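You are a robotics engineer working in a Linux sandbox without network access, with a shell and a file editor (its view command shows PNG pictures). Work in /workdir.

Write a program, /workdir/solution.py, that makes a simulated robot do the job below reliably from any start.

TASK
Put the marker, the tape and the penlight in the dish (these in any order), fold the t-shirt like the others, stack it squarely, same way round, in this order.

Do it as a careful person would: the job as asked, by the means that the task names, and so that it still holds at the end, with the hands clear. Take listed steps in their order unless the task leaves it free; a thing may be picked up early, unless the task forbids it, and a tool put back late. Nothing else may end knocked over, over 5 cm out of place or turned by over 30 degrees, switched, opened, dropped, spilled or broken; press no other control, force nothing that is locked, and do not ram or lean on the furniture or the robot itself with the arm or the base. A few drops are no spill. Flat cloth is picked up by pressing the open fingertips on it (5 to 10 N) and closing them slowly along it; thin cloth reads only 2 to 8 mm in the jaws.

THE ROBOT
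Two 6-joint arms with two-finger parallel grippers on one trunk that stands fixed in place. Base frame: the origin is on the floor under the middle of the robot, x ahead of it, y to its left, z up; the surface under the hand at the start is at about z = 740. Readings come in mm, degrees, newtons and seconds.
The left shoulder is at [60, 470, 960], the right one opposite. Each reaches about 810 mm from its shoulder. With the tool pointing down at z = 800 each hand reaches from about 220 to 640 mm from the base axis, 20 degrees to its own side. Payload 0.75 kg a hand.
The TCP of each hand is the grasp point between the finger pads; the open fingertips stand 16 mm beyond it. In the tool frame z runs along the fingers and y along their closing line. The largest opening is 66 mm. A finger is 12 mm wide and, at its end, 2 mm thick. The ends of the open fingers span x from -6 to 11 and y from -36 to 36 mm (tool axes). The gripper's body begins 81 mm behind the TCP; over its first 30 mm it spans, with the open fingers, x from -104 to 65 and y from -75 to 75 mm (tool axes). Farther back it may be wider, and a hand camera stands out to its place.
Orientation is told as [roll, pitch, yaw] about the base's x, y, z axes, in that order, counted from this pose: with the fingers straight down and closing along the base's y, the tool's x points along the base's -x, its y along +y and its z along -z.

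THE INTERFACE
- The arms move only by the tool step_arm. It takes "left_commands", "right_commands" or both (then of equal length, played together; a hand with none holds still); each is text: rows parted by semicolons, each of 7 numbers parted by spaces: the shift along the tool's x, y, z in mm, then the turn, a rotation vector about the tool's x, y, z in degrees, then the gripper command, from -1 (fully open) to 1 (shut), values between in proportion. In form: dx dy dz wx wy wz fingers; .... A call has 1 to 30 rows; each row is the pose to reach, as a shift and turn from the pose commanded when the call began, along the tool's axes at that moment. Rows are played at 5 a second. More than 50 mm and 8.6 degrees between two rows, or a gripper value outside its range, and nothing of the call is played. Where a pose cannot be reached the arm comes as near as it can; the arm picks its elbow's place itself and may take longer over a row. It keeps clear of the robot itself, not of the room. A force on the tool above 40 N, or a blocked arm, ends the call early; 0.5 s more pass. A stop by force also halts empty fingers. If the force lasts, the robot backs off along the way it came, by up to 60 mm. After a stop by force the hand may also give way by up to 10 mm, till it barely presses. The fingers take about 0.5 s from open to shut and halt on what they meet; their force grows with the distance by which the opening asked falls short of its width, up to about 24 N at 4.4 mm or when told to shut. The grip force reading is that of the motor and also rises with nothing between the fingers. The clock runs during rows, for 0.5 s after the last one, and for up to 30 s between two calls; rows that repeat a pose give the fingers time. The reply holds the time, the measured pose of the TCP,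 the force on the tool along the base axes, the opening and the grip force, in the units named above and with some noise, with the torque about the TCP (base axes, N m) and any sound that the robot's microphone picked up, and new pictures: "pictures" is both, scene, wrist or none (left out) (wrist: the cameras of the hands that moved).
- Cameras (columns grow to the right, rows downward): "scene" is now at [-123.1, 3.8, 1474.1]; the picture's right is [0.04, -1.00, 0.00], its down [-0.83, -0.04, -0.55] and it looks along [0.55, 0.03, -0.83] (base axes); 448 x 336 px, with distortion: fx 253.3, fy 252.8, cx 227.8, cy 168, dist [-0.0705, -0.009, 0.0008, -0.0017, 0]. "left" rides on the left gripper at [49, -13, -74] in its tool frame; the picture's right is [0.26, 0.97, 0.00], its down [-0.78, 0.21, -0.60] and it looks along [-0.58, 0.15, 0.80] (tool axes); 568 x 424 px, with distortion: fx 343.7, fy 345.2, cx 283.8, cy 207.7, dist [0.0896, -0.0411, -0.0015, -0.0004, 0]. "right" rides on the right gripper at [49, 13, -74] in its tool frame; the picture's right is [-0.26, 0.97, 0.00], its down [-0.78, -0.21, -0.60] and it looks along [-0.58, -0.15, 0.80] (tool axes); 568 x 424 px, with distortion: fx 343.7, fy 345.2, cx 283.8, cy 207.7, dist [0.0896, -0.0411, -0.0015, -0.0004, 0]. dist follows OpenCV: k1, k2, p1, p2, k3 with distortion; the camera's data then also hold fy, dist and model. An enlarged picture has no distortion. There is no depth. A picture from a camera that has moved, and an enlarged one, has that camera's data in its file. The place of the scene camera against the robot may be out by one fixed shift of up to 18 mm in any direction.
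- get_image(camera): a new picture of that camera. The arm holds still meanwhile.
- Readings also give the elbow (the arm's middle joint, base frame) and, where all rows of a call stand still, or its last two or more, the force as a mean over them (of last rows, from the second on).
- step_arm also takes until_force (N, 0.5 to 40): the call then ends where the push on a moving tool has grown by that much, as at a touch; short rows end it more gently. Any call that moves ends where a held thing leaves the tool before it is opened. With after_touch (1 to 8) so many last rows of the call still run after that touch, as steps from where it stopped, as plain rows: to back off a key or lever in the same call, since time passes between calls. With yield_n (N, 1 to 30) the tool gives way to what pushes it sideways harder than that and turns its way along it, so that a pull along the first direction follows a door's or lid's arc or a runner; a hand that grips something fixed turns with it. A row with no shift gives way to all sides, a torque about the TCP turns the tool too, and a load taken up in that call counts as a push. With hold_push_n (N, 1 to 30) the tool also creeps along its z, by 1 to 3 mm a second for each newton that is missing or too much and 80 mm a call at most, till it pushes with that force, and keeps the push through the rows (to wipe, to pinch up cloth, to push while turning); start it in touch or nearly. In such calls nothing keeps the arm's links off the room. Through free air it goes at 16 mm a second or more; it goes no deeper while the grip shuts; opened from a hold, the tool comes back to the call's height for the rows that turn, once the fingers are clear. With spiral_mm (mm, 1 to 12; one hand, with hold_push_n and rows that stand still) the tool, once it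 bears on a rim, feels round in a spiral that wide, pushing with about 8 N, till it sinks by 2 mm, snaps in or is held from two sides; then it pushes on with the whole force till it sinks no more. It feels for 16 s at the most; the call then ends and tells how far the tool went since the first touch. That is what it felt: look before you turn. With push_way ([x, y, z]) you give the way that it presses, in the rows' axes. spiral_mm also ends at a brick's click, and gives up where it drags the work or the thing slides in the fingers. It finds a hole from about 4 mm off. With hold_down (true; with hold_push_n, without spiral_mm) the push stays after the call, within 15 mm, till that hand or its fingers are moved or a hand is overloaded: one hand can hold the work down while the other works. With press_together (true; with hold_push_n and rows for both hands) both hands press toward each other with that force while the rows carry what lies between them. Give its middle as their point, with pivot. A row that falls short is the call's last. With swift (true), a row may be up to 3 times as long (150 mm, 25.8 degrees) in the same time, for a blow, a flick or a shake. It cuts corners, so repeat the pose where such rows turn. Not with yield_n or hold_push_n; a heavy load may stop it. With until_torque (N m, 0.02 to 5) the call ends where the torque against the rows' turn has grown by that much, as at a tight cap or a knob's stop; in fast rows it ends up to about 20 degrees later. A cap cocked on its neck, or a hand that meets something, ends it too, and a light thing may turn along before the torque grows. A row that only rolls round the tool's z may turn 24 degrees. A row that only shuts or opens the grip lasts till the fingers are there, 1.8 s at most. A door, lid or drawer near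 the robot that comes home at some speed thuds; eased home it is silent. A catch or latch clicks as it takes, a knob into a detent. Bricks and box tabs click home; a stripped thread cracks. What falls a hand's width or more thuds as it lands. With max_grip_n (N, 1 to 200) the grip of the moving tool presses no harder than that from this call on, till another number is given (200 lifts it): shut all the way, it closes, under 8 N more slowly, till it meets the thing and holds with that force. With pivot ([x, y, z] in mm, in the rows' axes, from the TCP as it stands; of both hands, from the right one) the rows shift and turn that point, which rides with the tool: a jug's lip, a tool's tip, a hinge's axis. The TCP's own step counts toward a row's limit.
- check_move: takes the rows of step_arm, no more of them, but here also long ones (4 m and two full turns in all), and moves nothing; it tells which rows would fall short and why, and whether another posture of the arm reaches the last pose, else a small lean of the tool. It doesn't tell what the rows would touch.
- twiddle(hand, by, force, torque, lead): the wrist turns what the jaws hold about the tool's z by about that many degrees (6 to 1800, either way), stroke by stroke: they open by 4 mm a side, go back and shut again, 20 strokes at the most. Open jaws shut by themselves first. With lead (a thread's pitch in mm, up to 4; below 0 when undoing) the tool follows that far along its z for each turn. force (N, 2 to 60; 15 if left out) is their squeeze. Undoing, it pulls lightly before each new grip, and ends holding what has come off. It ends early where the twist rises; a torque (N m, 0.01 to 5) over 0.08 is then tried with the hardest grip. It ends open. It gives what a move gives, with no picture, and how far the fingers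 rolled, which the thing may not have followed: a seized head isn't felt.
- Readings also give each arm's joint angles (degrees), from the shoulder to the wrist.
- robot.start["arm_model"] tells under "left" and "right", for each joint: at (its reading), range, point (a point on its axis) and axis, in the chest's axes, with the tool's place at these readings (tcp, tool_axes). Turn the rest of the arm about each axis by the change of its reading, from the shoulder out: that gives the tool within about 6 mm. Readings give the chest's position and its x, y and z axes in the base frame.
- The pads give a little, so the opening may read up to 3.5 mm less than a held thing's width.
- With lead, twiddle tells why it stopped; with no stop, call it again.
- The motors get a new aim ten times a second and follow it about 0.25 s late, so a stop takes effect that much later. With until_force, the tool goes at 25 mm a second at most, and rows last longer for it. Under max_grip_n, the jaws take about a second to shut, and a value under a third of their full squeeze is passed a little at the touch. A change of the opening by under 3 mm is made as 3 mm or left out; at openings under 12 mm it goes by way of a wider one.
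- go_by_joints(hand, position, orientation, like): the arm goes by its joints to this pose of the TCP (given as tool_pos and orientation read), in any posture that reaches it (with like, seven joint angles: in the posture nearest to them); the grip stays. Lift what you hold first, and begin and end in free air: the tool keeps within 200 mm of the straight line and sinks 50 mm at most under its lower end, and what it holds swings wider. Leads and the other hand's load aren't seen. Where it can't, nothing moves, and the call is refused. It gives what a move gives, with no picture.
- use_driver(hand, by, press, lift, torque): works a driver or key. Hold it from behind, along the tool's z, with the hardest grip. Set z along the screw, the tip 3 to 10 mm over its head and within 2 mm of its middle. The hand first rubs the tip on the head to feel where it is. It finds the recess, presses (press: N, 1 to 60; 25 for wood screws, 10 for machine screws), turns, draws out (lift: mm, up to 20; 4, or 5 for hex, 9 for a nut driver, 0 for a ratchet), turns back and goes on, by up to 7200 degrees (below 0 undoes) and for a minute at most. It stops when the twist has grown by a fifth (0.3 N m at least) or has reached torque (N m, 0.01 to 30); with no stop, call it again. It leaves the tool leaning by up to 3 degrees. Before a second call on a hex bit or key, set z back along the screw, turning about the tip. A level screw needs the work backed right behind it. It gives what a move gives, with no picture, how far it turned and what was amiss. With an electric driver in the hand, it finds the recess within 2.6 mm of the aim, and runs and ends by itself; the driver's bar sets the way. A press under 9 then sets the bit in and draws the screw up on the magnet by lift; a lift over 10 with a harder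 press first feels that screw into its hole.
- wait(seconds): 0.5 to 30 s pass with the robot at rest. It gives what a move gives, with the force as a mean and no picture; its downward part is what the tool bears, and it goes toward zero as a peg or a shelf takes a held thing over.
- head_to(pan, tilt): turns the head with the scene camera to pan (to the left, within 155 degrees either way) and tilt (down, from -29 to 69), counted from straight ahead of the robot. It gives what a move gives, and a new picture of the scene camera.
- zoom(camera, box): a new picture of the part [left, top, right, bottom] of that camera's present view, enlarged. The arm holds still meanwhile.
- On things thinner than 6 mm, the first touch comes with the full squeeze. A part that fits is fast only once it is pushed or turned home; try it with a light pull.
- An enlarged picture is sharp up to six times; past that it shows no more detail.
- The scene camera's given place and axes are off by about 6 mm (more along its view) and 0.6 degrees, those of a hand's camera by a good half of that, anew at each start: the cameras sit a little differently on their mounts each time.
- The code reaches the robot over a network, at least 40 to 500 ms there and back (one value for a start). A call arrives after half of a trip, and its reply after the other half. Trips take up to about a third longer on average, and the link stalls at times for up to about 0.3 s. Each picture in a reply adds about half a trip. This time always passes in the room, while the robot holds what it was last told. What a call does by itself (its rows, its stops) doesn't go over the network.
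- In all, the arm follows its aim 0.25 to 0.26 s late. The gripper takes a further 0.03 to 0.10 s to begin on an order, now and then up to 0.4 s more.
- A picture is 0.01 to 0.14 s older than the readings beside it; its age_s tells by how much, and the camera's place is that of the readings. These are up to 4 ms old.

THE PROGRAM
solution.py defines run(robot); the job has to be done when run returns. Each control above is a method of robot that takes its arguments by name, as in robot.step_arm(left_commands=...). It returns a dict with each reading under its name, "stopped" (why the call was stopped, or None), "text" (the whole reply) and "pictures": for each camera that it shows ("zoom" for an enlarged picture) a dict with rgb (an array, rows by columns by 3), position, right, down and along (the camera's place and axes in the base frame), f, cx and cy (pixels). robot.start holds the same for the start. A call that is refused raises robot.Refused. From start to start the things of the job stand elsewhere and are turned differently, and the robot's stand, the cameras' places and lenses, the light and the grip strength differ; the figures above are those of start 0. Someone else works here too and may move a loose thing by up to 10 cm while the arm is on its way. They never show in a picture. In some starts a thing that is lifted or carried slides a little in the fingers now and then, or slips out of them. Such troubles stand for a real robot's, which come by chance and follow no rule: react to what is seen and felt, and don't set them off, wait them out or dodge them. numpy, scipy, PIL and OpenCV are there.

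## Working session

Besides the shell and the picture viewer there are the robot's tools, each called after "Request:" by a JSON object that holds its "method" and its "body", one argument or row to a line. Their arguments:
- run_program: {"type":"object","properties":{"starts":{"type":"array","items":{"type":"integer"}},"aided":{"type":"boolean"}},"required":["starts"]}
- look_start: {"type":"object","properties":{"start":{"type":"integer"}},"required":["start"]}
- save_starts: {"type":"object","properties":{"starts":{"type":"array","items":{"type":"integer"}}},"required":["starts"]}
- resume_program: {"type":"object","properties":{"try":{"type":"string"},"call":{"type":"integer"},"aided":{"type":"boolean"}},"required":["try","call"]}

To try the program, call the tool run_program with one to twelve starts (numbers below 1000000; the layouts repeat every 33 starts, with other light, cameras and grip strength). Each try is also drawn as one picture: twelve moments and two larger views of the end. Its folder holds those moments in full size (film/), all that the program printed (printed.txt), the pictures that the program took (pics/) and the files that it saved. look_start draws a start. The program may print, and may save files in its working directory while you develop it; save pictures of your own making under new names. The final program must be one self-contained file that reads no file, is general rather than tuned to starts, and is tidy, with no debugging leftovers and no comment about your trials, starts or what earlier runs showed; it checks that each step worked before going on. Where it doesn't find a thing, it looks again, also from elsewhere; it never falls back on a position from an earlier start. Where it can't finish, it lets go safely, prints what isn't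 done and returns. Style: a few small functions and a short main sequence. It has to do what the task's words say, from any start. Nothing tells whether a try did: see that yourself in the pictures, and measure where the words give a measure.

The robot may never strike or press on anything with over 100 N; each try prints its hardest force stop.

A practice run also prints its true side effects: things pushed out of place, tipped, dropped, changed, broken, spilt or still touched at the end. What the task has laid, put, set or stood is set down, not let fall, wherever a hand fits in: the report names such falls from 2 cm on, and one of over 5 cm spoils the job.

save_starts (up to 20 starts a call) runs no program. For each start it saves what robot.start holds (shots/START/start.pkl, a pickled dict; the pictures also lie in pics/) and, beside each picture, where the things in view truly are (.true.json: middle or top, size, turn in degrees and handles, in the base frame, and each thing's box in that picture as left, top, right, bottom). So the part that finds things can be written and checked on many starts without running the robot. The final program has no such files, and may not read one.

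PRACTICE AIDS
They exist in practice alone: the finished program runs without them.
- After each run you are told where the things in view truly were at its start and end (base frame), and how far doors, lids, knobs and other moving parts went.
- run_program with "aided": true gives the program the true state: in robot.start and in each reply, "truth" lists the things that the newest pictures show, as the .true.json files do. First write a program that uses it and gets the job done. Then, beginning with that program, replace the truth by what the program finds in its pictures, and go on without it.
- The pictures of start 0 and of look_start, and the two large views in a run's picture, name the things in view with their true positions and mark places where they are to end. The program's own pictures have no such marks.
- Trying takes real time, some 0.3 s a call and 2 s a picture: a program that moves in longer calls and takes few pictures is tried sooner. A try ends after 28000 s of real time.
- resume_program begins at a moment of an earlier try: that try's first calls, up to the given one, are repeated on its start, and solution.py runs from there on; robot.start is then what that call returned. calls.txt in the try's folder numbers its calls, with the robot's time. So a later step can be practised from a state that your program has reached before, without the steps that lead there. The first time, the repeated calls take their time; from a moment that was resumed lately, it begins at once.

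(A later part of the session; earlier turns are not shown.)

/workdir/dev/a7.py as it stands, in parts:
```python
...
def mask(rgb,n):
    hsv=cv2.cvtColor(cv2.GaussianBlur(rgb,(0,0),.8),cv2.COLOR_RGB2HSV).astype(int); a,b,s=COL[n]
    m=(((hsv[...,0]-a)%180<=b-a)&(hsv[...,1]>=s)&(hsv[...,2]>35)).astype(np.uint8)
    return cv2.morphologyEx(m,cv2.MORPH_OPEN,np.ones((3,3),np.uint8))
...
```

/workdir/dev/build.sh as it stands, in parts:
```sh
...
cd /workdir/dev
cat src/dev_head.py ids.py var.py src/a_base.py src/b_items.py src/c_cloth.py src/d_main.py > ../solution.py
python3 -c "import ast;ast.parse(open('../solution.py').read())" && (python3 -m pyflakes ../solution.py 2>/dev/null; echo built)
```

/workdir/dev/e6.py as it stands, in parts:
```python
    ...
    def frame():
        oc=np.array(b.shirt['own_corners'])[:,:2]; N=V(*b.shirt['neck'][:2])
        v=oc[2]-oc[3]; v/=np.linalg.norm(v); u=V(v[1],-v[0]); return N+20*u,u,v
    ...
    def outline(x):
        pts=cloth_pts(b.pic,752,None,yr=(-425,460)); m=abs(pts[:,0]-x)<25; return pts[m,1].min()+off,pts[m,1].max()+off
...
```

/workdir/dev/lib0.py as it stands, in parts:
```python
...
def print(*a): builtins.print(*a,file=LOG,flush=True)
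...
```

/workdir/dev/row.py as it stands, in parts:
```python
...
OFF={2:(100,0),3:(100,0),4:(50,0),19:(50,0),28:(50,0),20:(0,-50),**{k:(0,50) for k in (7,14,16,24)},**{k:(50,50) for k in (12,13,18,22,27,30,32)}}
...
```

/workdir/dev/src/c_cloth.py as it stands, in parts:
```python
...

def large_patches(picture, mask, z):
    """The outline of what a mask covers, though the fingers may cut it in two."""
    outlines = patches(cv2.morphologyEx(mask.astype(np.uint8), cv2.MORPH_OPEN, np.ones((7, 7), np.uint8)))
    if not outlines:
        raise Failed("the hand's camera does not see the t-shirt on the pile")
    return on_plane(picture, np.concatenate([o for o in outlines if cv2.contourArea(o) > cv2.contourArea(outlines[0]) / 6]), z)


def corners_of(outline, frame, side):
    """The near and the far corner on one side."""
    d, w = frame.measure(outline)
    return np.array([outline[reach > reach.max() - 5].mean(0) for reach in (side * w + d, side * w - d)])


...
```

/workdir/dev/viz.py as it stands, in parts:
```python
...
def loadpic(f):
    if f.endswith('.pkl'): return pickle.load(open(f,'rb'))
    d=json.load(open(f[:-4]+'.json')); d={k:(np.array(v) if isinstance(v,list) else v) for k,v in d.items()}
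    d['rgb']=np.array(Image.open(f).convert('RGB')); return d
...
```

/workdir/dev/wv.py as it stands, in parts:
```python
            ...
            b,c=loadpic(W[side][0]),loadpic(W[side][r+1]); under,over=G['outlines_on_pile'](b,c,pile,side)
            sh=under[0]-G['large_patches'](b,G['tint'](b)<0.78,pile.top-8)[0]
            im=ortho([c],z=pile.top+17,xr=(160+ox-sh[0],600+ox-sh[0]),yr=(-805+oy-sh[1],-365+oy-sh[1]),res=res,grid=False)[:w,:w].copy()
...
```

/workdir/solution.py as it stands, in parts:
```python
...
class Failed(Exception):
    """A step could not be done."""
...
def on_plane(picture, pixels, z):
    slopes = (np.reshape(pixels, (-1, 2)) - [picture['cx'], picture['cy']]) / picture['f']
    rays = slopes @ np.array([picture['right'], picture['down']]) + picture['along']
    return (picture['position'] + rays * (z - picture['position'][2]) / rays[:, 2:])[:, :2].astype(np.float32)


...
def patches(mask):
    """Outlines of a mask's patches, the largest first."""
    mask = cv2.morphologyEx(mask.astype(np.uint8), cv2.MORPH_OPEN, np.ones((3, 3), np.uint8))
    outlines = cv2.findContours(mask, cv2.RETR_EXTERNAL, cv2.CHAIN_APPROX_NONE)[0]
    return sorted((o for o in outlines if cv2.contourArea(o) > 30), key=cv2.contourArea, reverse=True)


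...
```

View /workdir/dev/out/b.png

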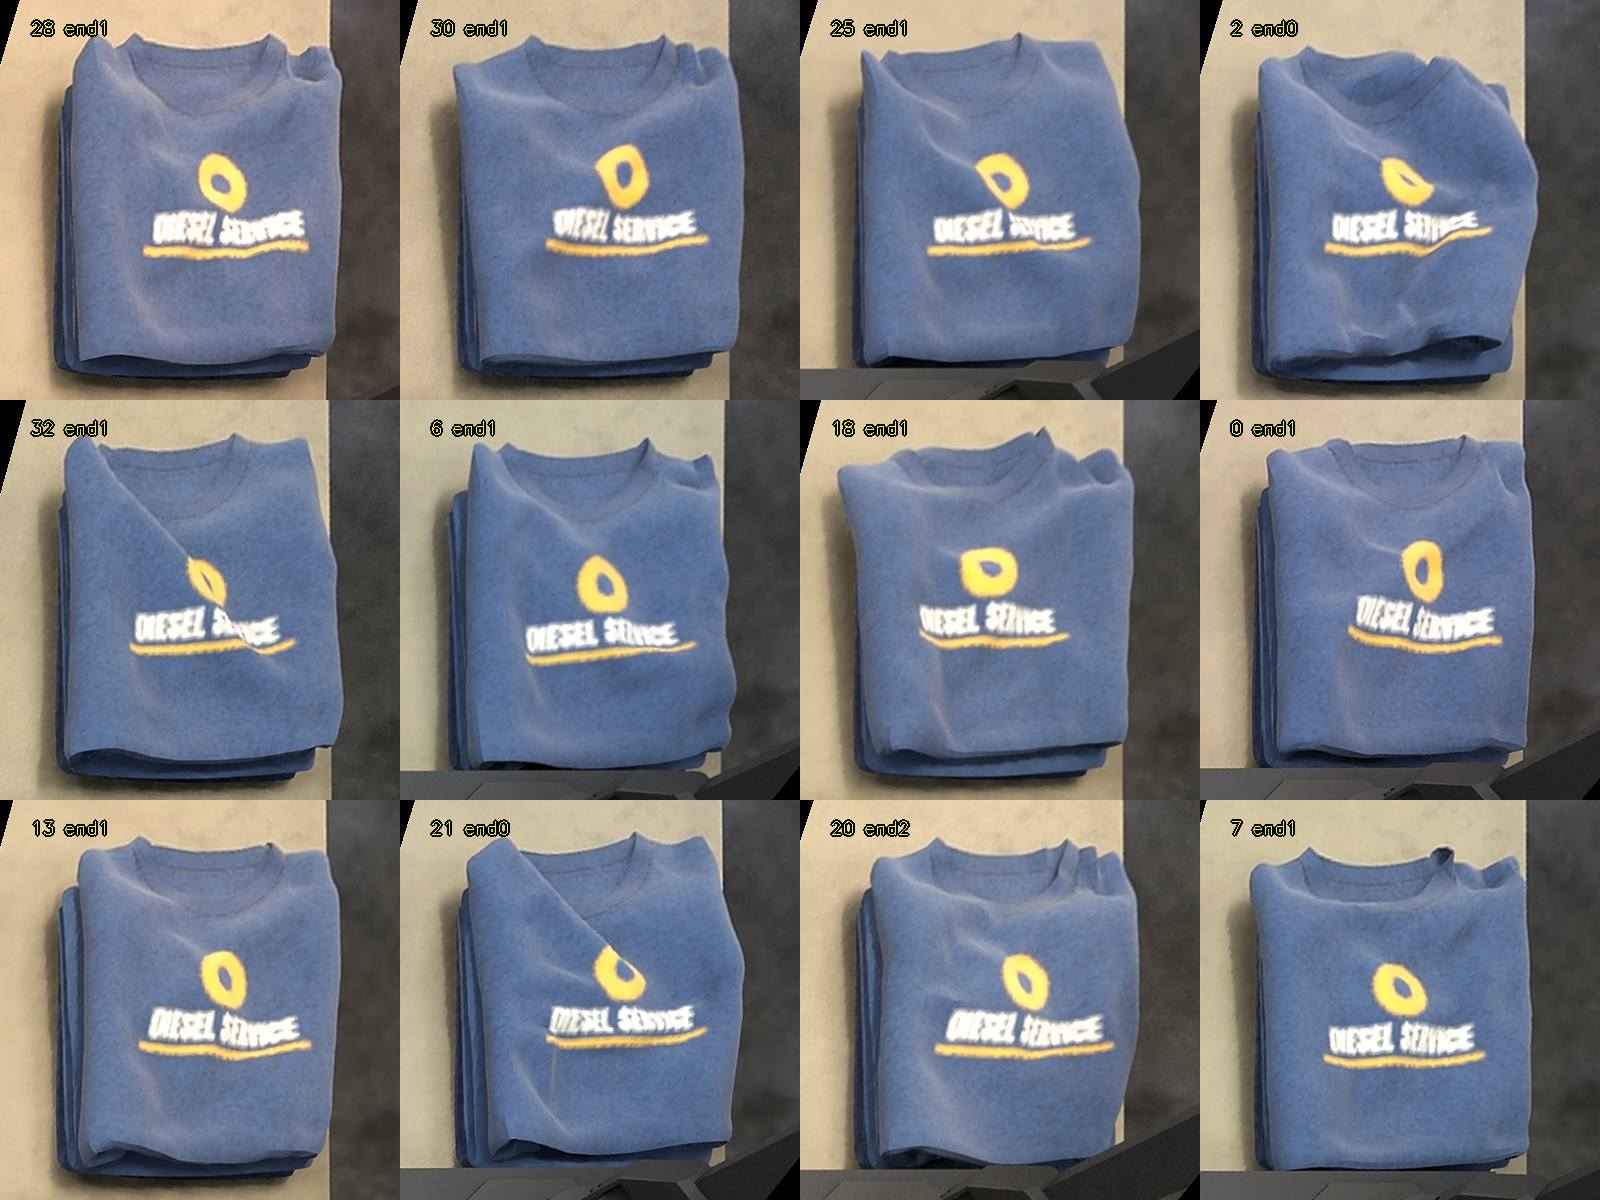

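```bash
cd /workdir/dev; python3 - <<'EOF'
p='src/c_cloth.py'; s=open(p).read()
a=s.index('def large_patches('); b=s.index('def corners_of(')
s=s[:a]+'''def patches_on(pile, picture, mask, z):
    """The outline of what a mask covers on the pile, though the fingers may cut it in two."""
    outlines = [on_plane(picture, outline, z) for outline in
                patches(cv2.morphologyEx(mask.astype(np.uint8), cv2.MORPH_OPEN, np.ones((7, 7), np.uint8)))]
    outlines = [outline for outline in outlines if cv2.contourArea(outline) > 6000
                and np.linalg.norm(outline.mean(0) - pile.frame(pile.length / 2, 0)[:2]) < 190]
    if not outlines:
        raise Failed("the hand's camera does not see the t-shirt on the pile")
    return np.concatenate(outlines)


'''+s[b:]
s=s.replace('large_patches(','patches_on(pile, ')
open(p,'w').write(s)
EOF
sed -i "s/G\['large_patches'\](b/G['patches_on'](pile,b/" wv.py; ./build.sh; cat > rel.py <<'EOF'
from row import *
import os,re
src=open('/workdir/solution.py').read(); cwd=os.getcwd(); os.chdir('/tmp/mock'); G={}; exec(src,G); os.chdir(cwd)
rows=[]
for run in sys.argv[1].split(','):
  for d in sorted(glob.glob(f'../runs/{run}_start*/')):
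    L=open(d+'log.txt').read().split('\n'); 
    W={-1:sorted(glob.glob(d+'*wpile0.pkl')),1:sorted(glob.glob(d+'*wpile1.pkl'))}
    if len(W[1])<2: continue
    l=[l for l in L if '] pile [' in l][0]
    v=[float(x) for x in re.findall(r'-?\d+\.?\d*',l[7:])]; pile=G['Pile'](G['Frame'](v[:2],v[2]),*v[3:6])
    num=lambda l:[float(x) for x in re.findall(r'-?\d+\.?\d*',l[7:])]
    fold=[num(l) for l in L if '  fold ' in l]; pk=[num(l) for l in L if ' packet' in l][0]; co=[num(l) for l in L if ' corner' in l][0]
    out=[]
    for r in (1,-1):
        S={side:G['outlines_on_pile'](loadpic(W[side][0]),loadpic(W[side][r]),pile,side) for side in (-1,1)}
        out+=[round(G['inset'](*S[side],pile.frame,k,side)) for side in (1,-1) for k in (65,pile.length-35)]
    T=loadpic(sorted(glob.glob(d+'*_end?.pkl'),key=lambda f:f[-5])[-1])['TRUTH']; ox,oy=OFF.get(int(d.split('start')[1][:-1])%33,(0,0))
    neck=T['work t-shirt']['neck'][1]-oy+586
    print(d[8:-1].ljust(11),'pk',[int(x) for x in pk[:6]],'turn0 %4.1f'%fold[0][1],'fold %d turn %4.1f'%tuple(fold[-1][:2]),'dc %3d wc %d'%(co[0],co[1]-pile.width/2),'FL NL FR NR',out[:4],out[4:],'neck',int(neck))
    rows.append([fold[-1][0],fold[-1][1],co[0],co[1]-pile.width/2,np.mean(pk[:3]),-np.mean(pk[3:6]),pk[3]-pk[5],fold[0][1]]+out+[neck])
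A=np.array(rows); np.set_printoptions(linewidth=200,precision=2,suppress=True)
print('cols: FL NL FR NR | final FL NL FR NR | neck'); 
for i,n in enumerate('fold turn dc wc L R Rskew turn0'.split()): print(n.ljust(6),np.corrcoef(A.T)[i,8:])
EOF
python3 rel.py 021,022
```

```text
built
021_start14 pk [133, 132, 128, -131, -141, -152] turn0  0.0 fold 275 turn -2.0 dc -11 wc 258 FL NL FR NR [-22, -42, 22, 31] [-9, -38, -1, -5] neck 8
021_start16 pk [124, 122, 118, -155, -150, -149] turn0  2.0 fold 275 turn  0.4 dc   3 wc 272 FL NL FR NR [-41, -27, 34, 11] [-28, -14, -11, -13] neck -1
021_start23 pk [120, 115, 113, -146, -147, -148] turn0  1.3 fold 265 turn  0.8 dc   3 wc 262 FL NL FR NR [-14, -14, 65, 13] [-15, -14, 9, 12] neck 6
021_start24 pk [118, 119, 115, -144, -141, -141] turn0  1.9 fold 265 turn -2.1 dc -13 wc 238 FL NL FR NR [-18, -28, 59, 23] [-16, -19, 11, 8] neck 4
021_start25 pk [122, 121, 118, -148, -153, -155] turn0  0.2 fold 276 turn -2.0 dc  -5 wc 263 FL NL FR NR [-48, -42, 14, 32] [-45, -45, -5, -17] neck 1
021_start26 pk [118, 121, 120, -143, -139, -142] turn0 -0.4 fold 263 turn -2.5 dc   3 wc 243 FL NL FR NR [-17, -24, 51, 27] [-18, -6, 8, -2] neck 5
021_start27 pk [123, 123, 123, -134, -145, -157] turn0  2.1 fold 273 turn -0.8 dc -11 wc 260 FL NL FR NR [-21, -45, 41, 19] [-9, -34, -4, -10] neck -7
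021_start29 pk [125, 118, 117, -132, -141, -153] turn0  1.4 fold 264 turn -1.9 dc   1 wc 260 FL NL FR NR [-20, -20, 37, 11] [-7, -12, 10, 11] neck 11
021_start31 pk [121, 120, 117, -139, -140, -141] turn0 -1.1 fold 264 turn -1.2 dc  -3 wc 257 FL NL FR NR [-18, -33, 32, 17] [-10, -7, 2, -18] neck 13
021_start4  pk [111, 107, 106, -142, -146, -149] turn0  0.5 fold 260 turn -0.2 dc  -8 wc 255 FL NL FR NR [-6, -18, 20, 11] [-5, -8, 8, 7] neck -4
022_start0  pk [112, 111, 109, -142, -137, -137] turn0  2.2 fold 251 turn  2.7 dc   9 wc 251 FL NL FR NR [-14, -7, 35, 14] [-5, -4, 3, 6] neck -13
022_start13 pk [110, 114, 114, -144, -144, -145] turn0  2.8 fold 261 turn -1.6 dc -23 wc 238 FL NL FR NR [0, -23, 31, 29] [7, -1, 0, 4] neck -17
022_start18 pk [125, 120, 118, -135, -128, -126] turn0  1.1 fold 253 turn  3.6 dc  15 wc 260 FL NL FR NR [-35, -8, 48, 39] [-27, -8, 1, 7] neck 25
022_start2  pk [120, 116, 114, -138, -137, -140] turn0  0.6 fold 256 turn -1.9 dc   0 wc 246 FL NL FR NR [-12, -6, 43, 28] [-12, -6, 43, 28] neck 18
022_start20 pk [107, 107, 103, -138, -138, -140] turn0  0.6 fold 236 turn -0.5 dc   3 wc 231 FL NL FR NR [-2, -1, 38, 18] [2, 0, -2, 14] neck -12
022_start21 pk [115, 109, 109, -133, -135, -137] turn0 -0.9 fold 238 turn -0.9 dc   2 wc 235 FL NL FR NR [-8, 7, 13, 6] [-8, 7, 13, 6] neck 19
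022_start25 pk [122, 120, 119, -132, -134, -133] turn0 -1.2 fold 255 turn -1.6 dc  13 wc 246 FL NL FR NR [-16, -13, 14, 21] [-12, -12, 15, 1] neck 35
022_start28 pk [111, 109, 103, -138, -138, -134] turn0  2.7 fold 250 turn  4.0 dc  10 wc 255 FL NL FR NR [-24, -20, 42, 47] [-6, -1, 3, 3] neck -8
022_start30 pk [110, 115, 117, -144, -143, -147] turn0  0.7 fold 261 turn -1.7 dc  -4 wc 250 FL NL FR NR [-28, -26, 44, 27] [-16, 1, -1, -3] neck -7
022_start32 pk [116, 116, 119, -133, -132, -131] turn0 -1.2 fold 251 turn -4.2 dc  -7 wc 230 FL NL FR NR [-12, -19, 12, 24] [-8, -13, 13, 0] neck 23
022_start6  pk [114, 118, 115, -130, -132, -132] turn0  0.1 fold 250 turn -1.2 dc  -4 wc 228 FL NL FR NR [0, -17, 22, 23] [-6, -9, 11, 5] neck 16
022_start7  pk [128, 126, 125, -136, -134, -131] turn0  0.8 fold 252 turn  2.0 dc  17 wc 251 FL NL FR NR [-15, -24, 54, 27] [-19, -6, 10, 3] neck 18
cols: FL NL FR NR | final FL NL FR NR | neck
fold   [-0.59 -0.84  0.1   0.04 -0.47 -0.75 -0.34 -0.55 -0.17]
turn   [-0.17  0.27  0.38  0.24 -0.06  0.28 -0.23  0.12 -0.18]
dc     [-0.22  0.46  0.22  0.09 -0.28  0.32  0.13  0.17  0.41]
wc     [-0.73 -0.46  0.22  0.01 -0.53 -0.44 -0.39 -0.4  -0.12]
L      [-0.45 -0.6   0.07  0.15 -0.47 -0.63 -0.08 -0.41  0.45]
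R      [-0.4  -0.52  0.12 -0.25 -0.3  -0.44 -0.43 -0.37 -0.61]
Rskew  [ 0.02 -0.45 -0.24 -0.23  0.18 -0.53 -0.09 -0.14 -0.11]
turn0  [-0.12 -0.12  0.51  0.18  0.12  0.01 -0.3   0.16 -0.68]
```

```bash
cd /workdir/dev; grep -hE "ppinch| pull | pile " ../runs/022_start20/log.txt | cut -c8-; echo; for s in 28 30 25 32 6 18 0 13 7; do grep -hE "ppinch" ../runs/022_start$s/log.txt | cut -c16- | tr '\n' '|'; echo; done; sed -n '/pick left penlight/,/pick right marker/p' ../runs/022_start13/log.txt | grep -E "pick|down|STOP| set|lifted" | cut -c8-190; grep -B3 -A6 "52 N" ../runs/022_start20/log.txt | cut -c1-250; python3 wv.py 022 20 0,1,2 3 500
```

```text
pile top 774.9749171418766
pile [ 560. -640.] 0.1 [357. 282. 775.]
 pull 335 25 -3 18 15
 pull 60 46 -1 39 14
 ppinch [-0.  1.  3.] [-0.3, -2.9, 3.6] -1 [2.1, -9.4, 6.8] 0.0
 ppinch [0. 0. 4.] [-10.0, 7.5, 3.7] 1 [3.3, -3.4, 9.4] 4.0
 pull 334 23 1 16 7
 ppinch [-0.  1.  3.] [-3.6, 6.7, 5.0] -5 [2.7, -8.0, 0.8] 0.0
 pull 331 23 0 16 4

[-0.  0.  3.] [1.0, -1.5, 4.1] 0 [1.6, -2.5, 11.8] 7.5|[-0. -0.  3.] [-0.2, 0.0, 4.7] -3 [6.1, -4.5, 10.9] 4.6|
[ 0. -0.  4.] [0.9, -1.7, 3.9] 1 [0.8, -4.6, 9.0] 5.4|[-1.  1.  3.] [-1.8, 0.0, 3.1] -3 [8.7, -5.6, 9.2] 6.4|
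[ 1. -1.  4.] [1.4, -1.9, 4.1] 0 [-0.3, -2.1, 11.7] 8.4|
[ 1. -1.  4.] [0.9, -1.0, 3.9] -2 [3.3, -7.3, 9.8] 7.5|
[1. 1. 2.] [1.2, -1.3, 3.9] -1 [-0.2, -0.6, 9.8] 8.0|[-0. -0.  3.] [-8.2, 5.9, 1.7] -5 [9.8, -8.2, 7.9] 3.5|
[1. 0. 4.] [1.5, -1.6, 3.9] -3 [1.4, -3.2, 9.9] 8.8|[-1.  0.  2.] [2.2, -2.0, 4.2] -5 [8.4, -4.2, 11.0] 4.2|
[ 1. -1.  3.] [2.2, -1.9, 5.0] 2 [1.1, -3.1, 11.0] 8.4|[ 0. -1.  4.] [1.1, -0.1, 4.0] 2 [5.5, -4.9, 9.8] 8.0|
[0. 0. 4.] [1.5, -1.3, 4.9] 0 [0.8, -3.4, 7.8] 4.5|[ 1. -1.  4.] [1.0, -1.4, 2.9] 2 [10.3, -4.5, 11.1] 8.1|
[-1. -1.  3.] [0.6, -1.1, 4.4] 0 [1.4, -5.1, 8.9] 7.6|[ 1. -1.  4.] [1.1, -1.4, 5.7] 0 [4.8, -3.1, 11.3] 3.8|
pick left penlight [578. 405.] 109 (array([578., 405.]), 111, 19) {'centre': [579.0, 400.0, 749.0], 'yaw': 112.0}
 down (0, 1.0) [-0.4 -0.7  0.5]
 lifted True 30.3
STOP 44.6 stopped in row 1 (left hand): the held thing left the tool; the commanded pose is now the measured one 11 [] {'left': (array([333., 470., 784.]), array([233., -64.,  -8.]))}
pick left penlight [567. 407.] 119 (array([562., 404.]), 119, 19) {'centre': [568.0, 402.0, 749.0], 'yaw': 120.0}
 down (0, 1.0) [2.  0.3 1.6]
 lifted True 29.1
 set [312. 483.] 4 [16.2 -5.9  6.4] 29.1
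STOP 67.1 stopped in row 1 (left hand): the force on the tool passed its limit at 40 N (the readings are from after the stop); the commanded pose is now the measured one 2 [] {'left':
pick right tape [ 529. -295.] 86 (array([ 528., -295.]), 89, 26) {'centre': [529.0, -296.0, 753.0], 'yaw': -92.0}
 down (0, 4.5) [-0.7 -0.8 -0.9]
 lifted True 51.3
 set [309. -68.] 105 [1.2 1.6 0.8] 51.3
pick left tape [312. -65.] 102 (array([309., -65.]), 104, 26) {'centre': [311.0, -67.0, 756.0], 'yaw': -76.0}
 down (0, 4.5) [-0.3  0.4 -0.2]
 lifted True 51.3
STOP 111.5 stopped in row 3 (left hand): the force on the tool passed its limit at 44 N (the readings are from after the stop); the commanded pose is now the measured one 3 [] {'left'
 set [395. 469.] 4 [ -2.8 -20.1  10.5] 51.3
pick right marker [ 393. -310.] 149 (array([ 393., -311.]), 150, 20) {'centre': [394.0, -311.0, 751.0], 'yaw': -31.0}
[ 386] freed {'own': [[271, -337, 742], [259, 117, 751], [569, 230, 747], [679, -448, 744]], 'nec': [723.0, -109.0, 742.0], 'top': 784.0, 'cor': [[560, 239, 745], [259, 117, 751], [271, -337, 742], [671, -458, 742]]} [[382, -636, 769, -89.0], [400, -
[ 386]  hem 68 {'left': array([276.,  91., 740.]), 'right': array([ 280., -304.,  740.])} [[18, 1, 0, 105, 0, 72, -71], [18, 2, 0, 104, 0, 74, -70]]
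[ 404]  press {'left': ([1.8, -1.1, 4.2], 11.7), 'right': ([-0.8, -1.1, 3.4], 28.3)}
[ 415] STOP 190.4 stopped in row 1 (right hand): the force on the tool passed its limit at 52 N (the readings are from after the stop); the commanded pose is now the measured one 2 [] {'left': (array([275.,  88., 737.]), array([ 5., -1.,  5.])), 'rig
[ 427]  pinch {'left': 3.4, 'right': 3.4} t 191.4
[ 471]  neck [ 598. -119.] 27 430 [586.0, -119.0, 742.0]
[ 487]  neck [ 574. -119.] 3 461.0034663714027 [563.0, -120.0, 742.0]
[ 490] up {'own': [[109, -360, 1078], [105, 108, 1075], [438, 223, 747], [442, -462, 745]], 'nec': [562.0, -120.0, 742.0], 'top': 1089.0, 'cor': [[430, 233, 745], [112, 119, 1062], [109, -360, 1078], [433, -471, 743]]} [[382, -636, 769, -89.0], [400,
[ 583] rawover {'own': [[461, -359, 777], [454, 112, 778], [438, 224, 747], [442, -465, 744]], 'nec': [562.0, -120.0, 742.0], 'top': 782.0, 'cor': [[430, 234, 745], [198, 122, 742], [217, -365, 751], [433, -474, 742]]} [[382, -636, 769, -89.0], [400,
[ 631] half {'own': [[482, -354, 763], [482, 110, 766], [438, 224, 747], [442, -465, 744]], 'nec': [562.0, -119.0, 742.0], 'top': 775.0, 'cor': [[430, 233, 745], [198, 122, 741], [217, -365, 752], [433, -474, 743]]} [[382, -636, 769, -89.0], [400, -6
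```

View /workdir/dev/out/b.png

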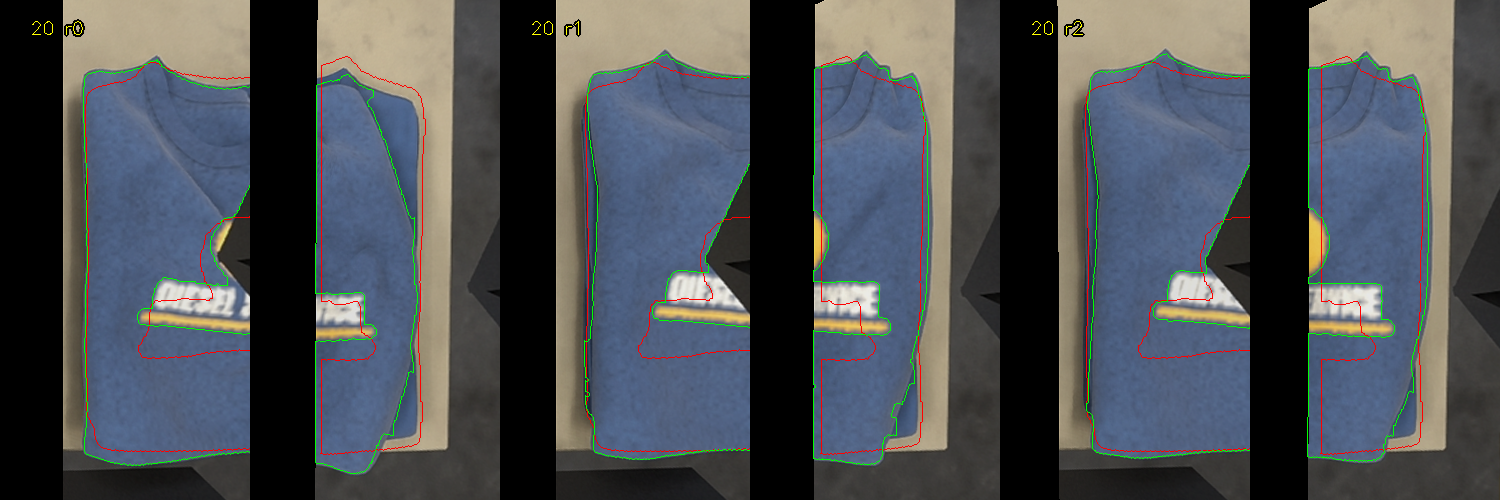

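```bash
cd /workdir/dev; python3 - <<'EOF'
from viz import *
import re
for run in ('021','022'):
  for d in sorted(glob.glob(f'../runs/{run}_start*/')):
    seq=[]
    for f in sorted(glob.glob(d+'[0-9]*.pkl'),key=lambda f:int(f.split('/')[-1].split('_')[0])):
        if any(k in f for k in ('in_','rawdish')) or f.endswith('00_pick_penlight.pkl'):
            t=loadpic(f)['TRUTH'].get('dish')
            if t: seq.append('%d,%d/%d'%(t['centre'][0],t['centre'][1],t['yaw']+90))
    L=[re.sub(r'\s+',' ',l[12:]).split(']')[0]+']'+l.split(']')[2].split()[0] for l in open(d+'log.txt') if '] dish' in l]
    print(d[8:-1].ljust(12),' '.join(seq),'|',' '.join(L))
EOF
```

```text
021_start14  309,434/3 309,434/3 309,434/3 311,430/2 306,357/-1 | [308. 430.]3 [306. 353.]180
021_start16  303,436/-9 304,438/-9 305,439/-8 305,439/-8 303,390/-7 | [307. 436.]171 [306. 390.]173
021_start23  289,388/2 289,388/2 290,388/2 290,386/2 283,339/0 | [294. 383.]2 [292. 333.]0
021_start24  308,435/0 308,435/0 310,437/1 310,437/1 313,370/3 | [309. 430.]0 [313. 366.]3
021_start25  299,387/11 299,389/11 299,389/11 299,388/11 | [298. 384.]11
021_start26  317,390/3 316,393/3 316,393/3 316,393/3 326,288/15 | [314. 384.]4 [322. 283.]15
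021_start27  352,435/-6 352,435/-6 354,437/-5 354,437/-5 355,399/-3 | [352. 433.]174 [355. 397.]177
021_start28  379,379/-4 | [376. 375.]177
021_start29  369,391/8 367,397/7 367,398/7 367,398/7 370,304/10 | [367. 393.]8 [368. 306.]10
021_start30  373,440/6 368,451/6 368,451/6 | [371. 444.]6
021_start31  310,386/-1 309,388/-1 310,388/-1 310,385/-1 304,274/-5 | [307. 385.]179 [305. 272.]175
021_start4   354,389/0 353,393/0 353,393/0 353,393/0 347,302/-2 | [352. 388.]1 [346. 301.]178
022_start0   319,388/-15 319,390/-15 319,390/-15 319,390/-15 311,311/-14 | [318. 385.]165 [313. 308.]166
022_start13  347,440/4 342,452/4 345,454/5 345,454/4 347,393/5 | [346. 448.]4 [346. 399.]5
022_start18  345,436/-6 345,436/-6 348,438/-6 348,437/-5 344,350/-5 | [344. 432.]174 [343. 346.]175
022_start2   404,392/10 396,404/9 396,404/9 396,404/9 | [404. 396.]10
022_start20  306,334/-19 306,334/-19 306,334/-19 304,331/-18 297,292/-19 | [306. 332.]161 [297. 290.]161
022_start21  317,386/-7 316,389/-8 316,389/-8 315,383/-8 306,355/-14 | [314. 385.]172 [307. 353.]166
022_start25  299,387/11 299,389/11 299,389/11 299,389/11 299,335/11 | [299. 384.]11 [298. 332.]11
022_start28  379,381/-4 378,382/-4 378,382/-4 378,379/-4 371,347/-8 | [376. 377.]176 [368. 343.]172
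022_start30  374,440/6 370,453/7 373,455/8 373,455/8 379,374/12 | [372. 444.]6 [377. 378.]12
022_start32  352,440/1 345,456/1 346,456/1 346,456/1 354,371/8 | [351. 450.]1 [352. 381.]8
022_start6   314,389/9 310,398/8 311,399/9 311,399/9 314,284/13 | [313. 390.]9 [313. 285.]13
022_start7   292,441/4 290,453/4 297,457/5 297,457/5 298,379/5 | [295. 447.]4 [301. 384.]4
```

```bash
cd /workdir/dev && ls && ls src && wc -l src/* && cat build.sh && cat var.py && cat src/dev_head.py
```

```text
a1.py
a2.py
a3.py
a4.py
a5.py
a6.py
a7.py
a8.py
build.sh
cp.py
d1.py
e1.py
e2.py
e3.py
e4.py
e5.py
e6.py
fin.py
ids.py
jaw.py
jaw2.py
jaw3.py
lib0.py
mock.py
mont.py
out
p1.py
p2.py
p3.py
p4.py
p5.py
p6.py
ps.py
pw.py
rel.py
row.py
seq.py
sm.sh
src
src_014
src_015
src_016
src_017
src_018
src_019
src_020
src_021
st.py
t1.py
tn.py
var.py
viz.py
wv.py
a_base.py
b_items.py
c_cloth.py
d_main.py
dev_head.py
  385 src/a_base.py
  232 src/b_items.py
  426 src/c_cloth.py
   38 src/d_main.py
   21 src/dev_head.py
 1102 total
#!/bin/bash
cd /workdir/dev
cat src/dev_head.py ids.py var.py src/a_base.py src/b_items.py src/c_cloth.py src/d_main.py > ../solution.py
python3 -c "import ast;ast.parse(open('../solution.py').read())" && (python3 -m pyflakes ../solution.py 2>/dev/null; echo built)
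A=dict(); B=dict(lines=(128,113)); C=dict(lines=(138,108)); D=dict(gap=-8)
VAR={28:A,30:A,25:A,2:A, 32:B,6:B,18:B, 0:C,13:C, 21:D,20:D,7:D}
import pickle, time, builtins
LOG = open('log.txt', 'w'); TRUTH = {}; COUNT = [0]; T0 = time.time(); K = {}
def note(*a): builtins.print('[%4d]' % (time.time() - T0), *a, file=LOG, flush=True)
def keep(name, pic):
    pickle.dump({**pic, 'TRUTH': dict(TRUTH)}, open('%02d_%s.pkl' % (COUNT[0], name), 'wb')); COUNT[0] += 1
def truths(reply):
    TRUTH.update({t['name']: t for t in reply['truth'] if 'centre' in t and t['name'] != 'folded t-shirt'})
    pile = [t for t in reply['truth'] if t['name'] == 'folded t-shirt']
    if pile: TRUTH['pile'] = [[int(c) for c in t.get('centre', t.get('top', [0]))] + [t.get('yaw')] for t in pile]
def state(name, eyes, wide=False):
    if wide: eyes.look((400, -30, 800), (300, 400))
    keep(name, eyes.last); t = TRUTH.get('work t-shirt', {})
    note(name, {k[:3]: [[int(c) for c in p] for p in t[k]] if k in ('own_corners', 'corners') else t[k] for k in ('own_corners', 'neck', 'top_z', 'corners') if k in t}, TRUTH.get('pile'))
BASE = dict(hw=195, W=44, out=8, land=118, apex=-15, run=30, lean=-35, endz=22, back=430, taut=19, ahead=8, more=4,
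            cuff=225, slack=22, lines=(135, 113), skew=(0, 0), farc=100, fh=28, drag_d=188, lift=35, gap=2, tw=50, roll=(15, 15),
            turn_d=192, target=-3, arc=45, zig={.25: 25, .65: 0}, leans=(20, -25, -35), turn_step=35, pics=1, endw=36, endh=23,
            rounds=2, limit=50, fahead=8, emin=14,
            ew=48, elift=24, elean=20, edepth=3, push=6, eroll=10, eback=7)
def joints(arms): return [[int(a) for a in arms.reply[h + '_joint angles']] for h in SIDE]
def variant(robot):
    return {**BASE, **VAR.get('all', {}), **VAR.get(IDS.get(tuple(robot.start['left_tool_pos'])), {})}
```

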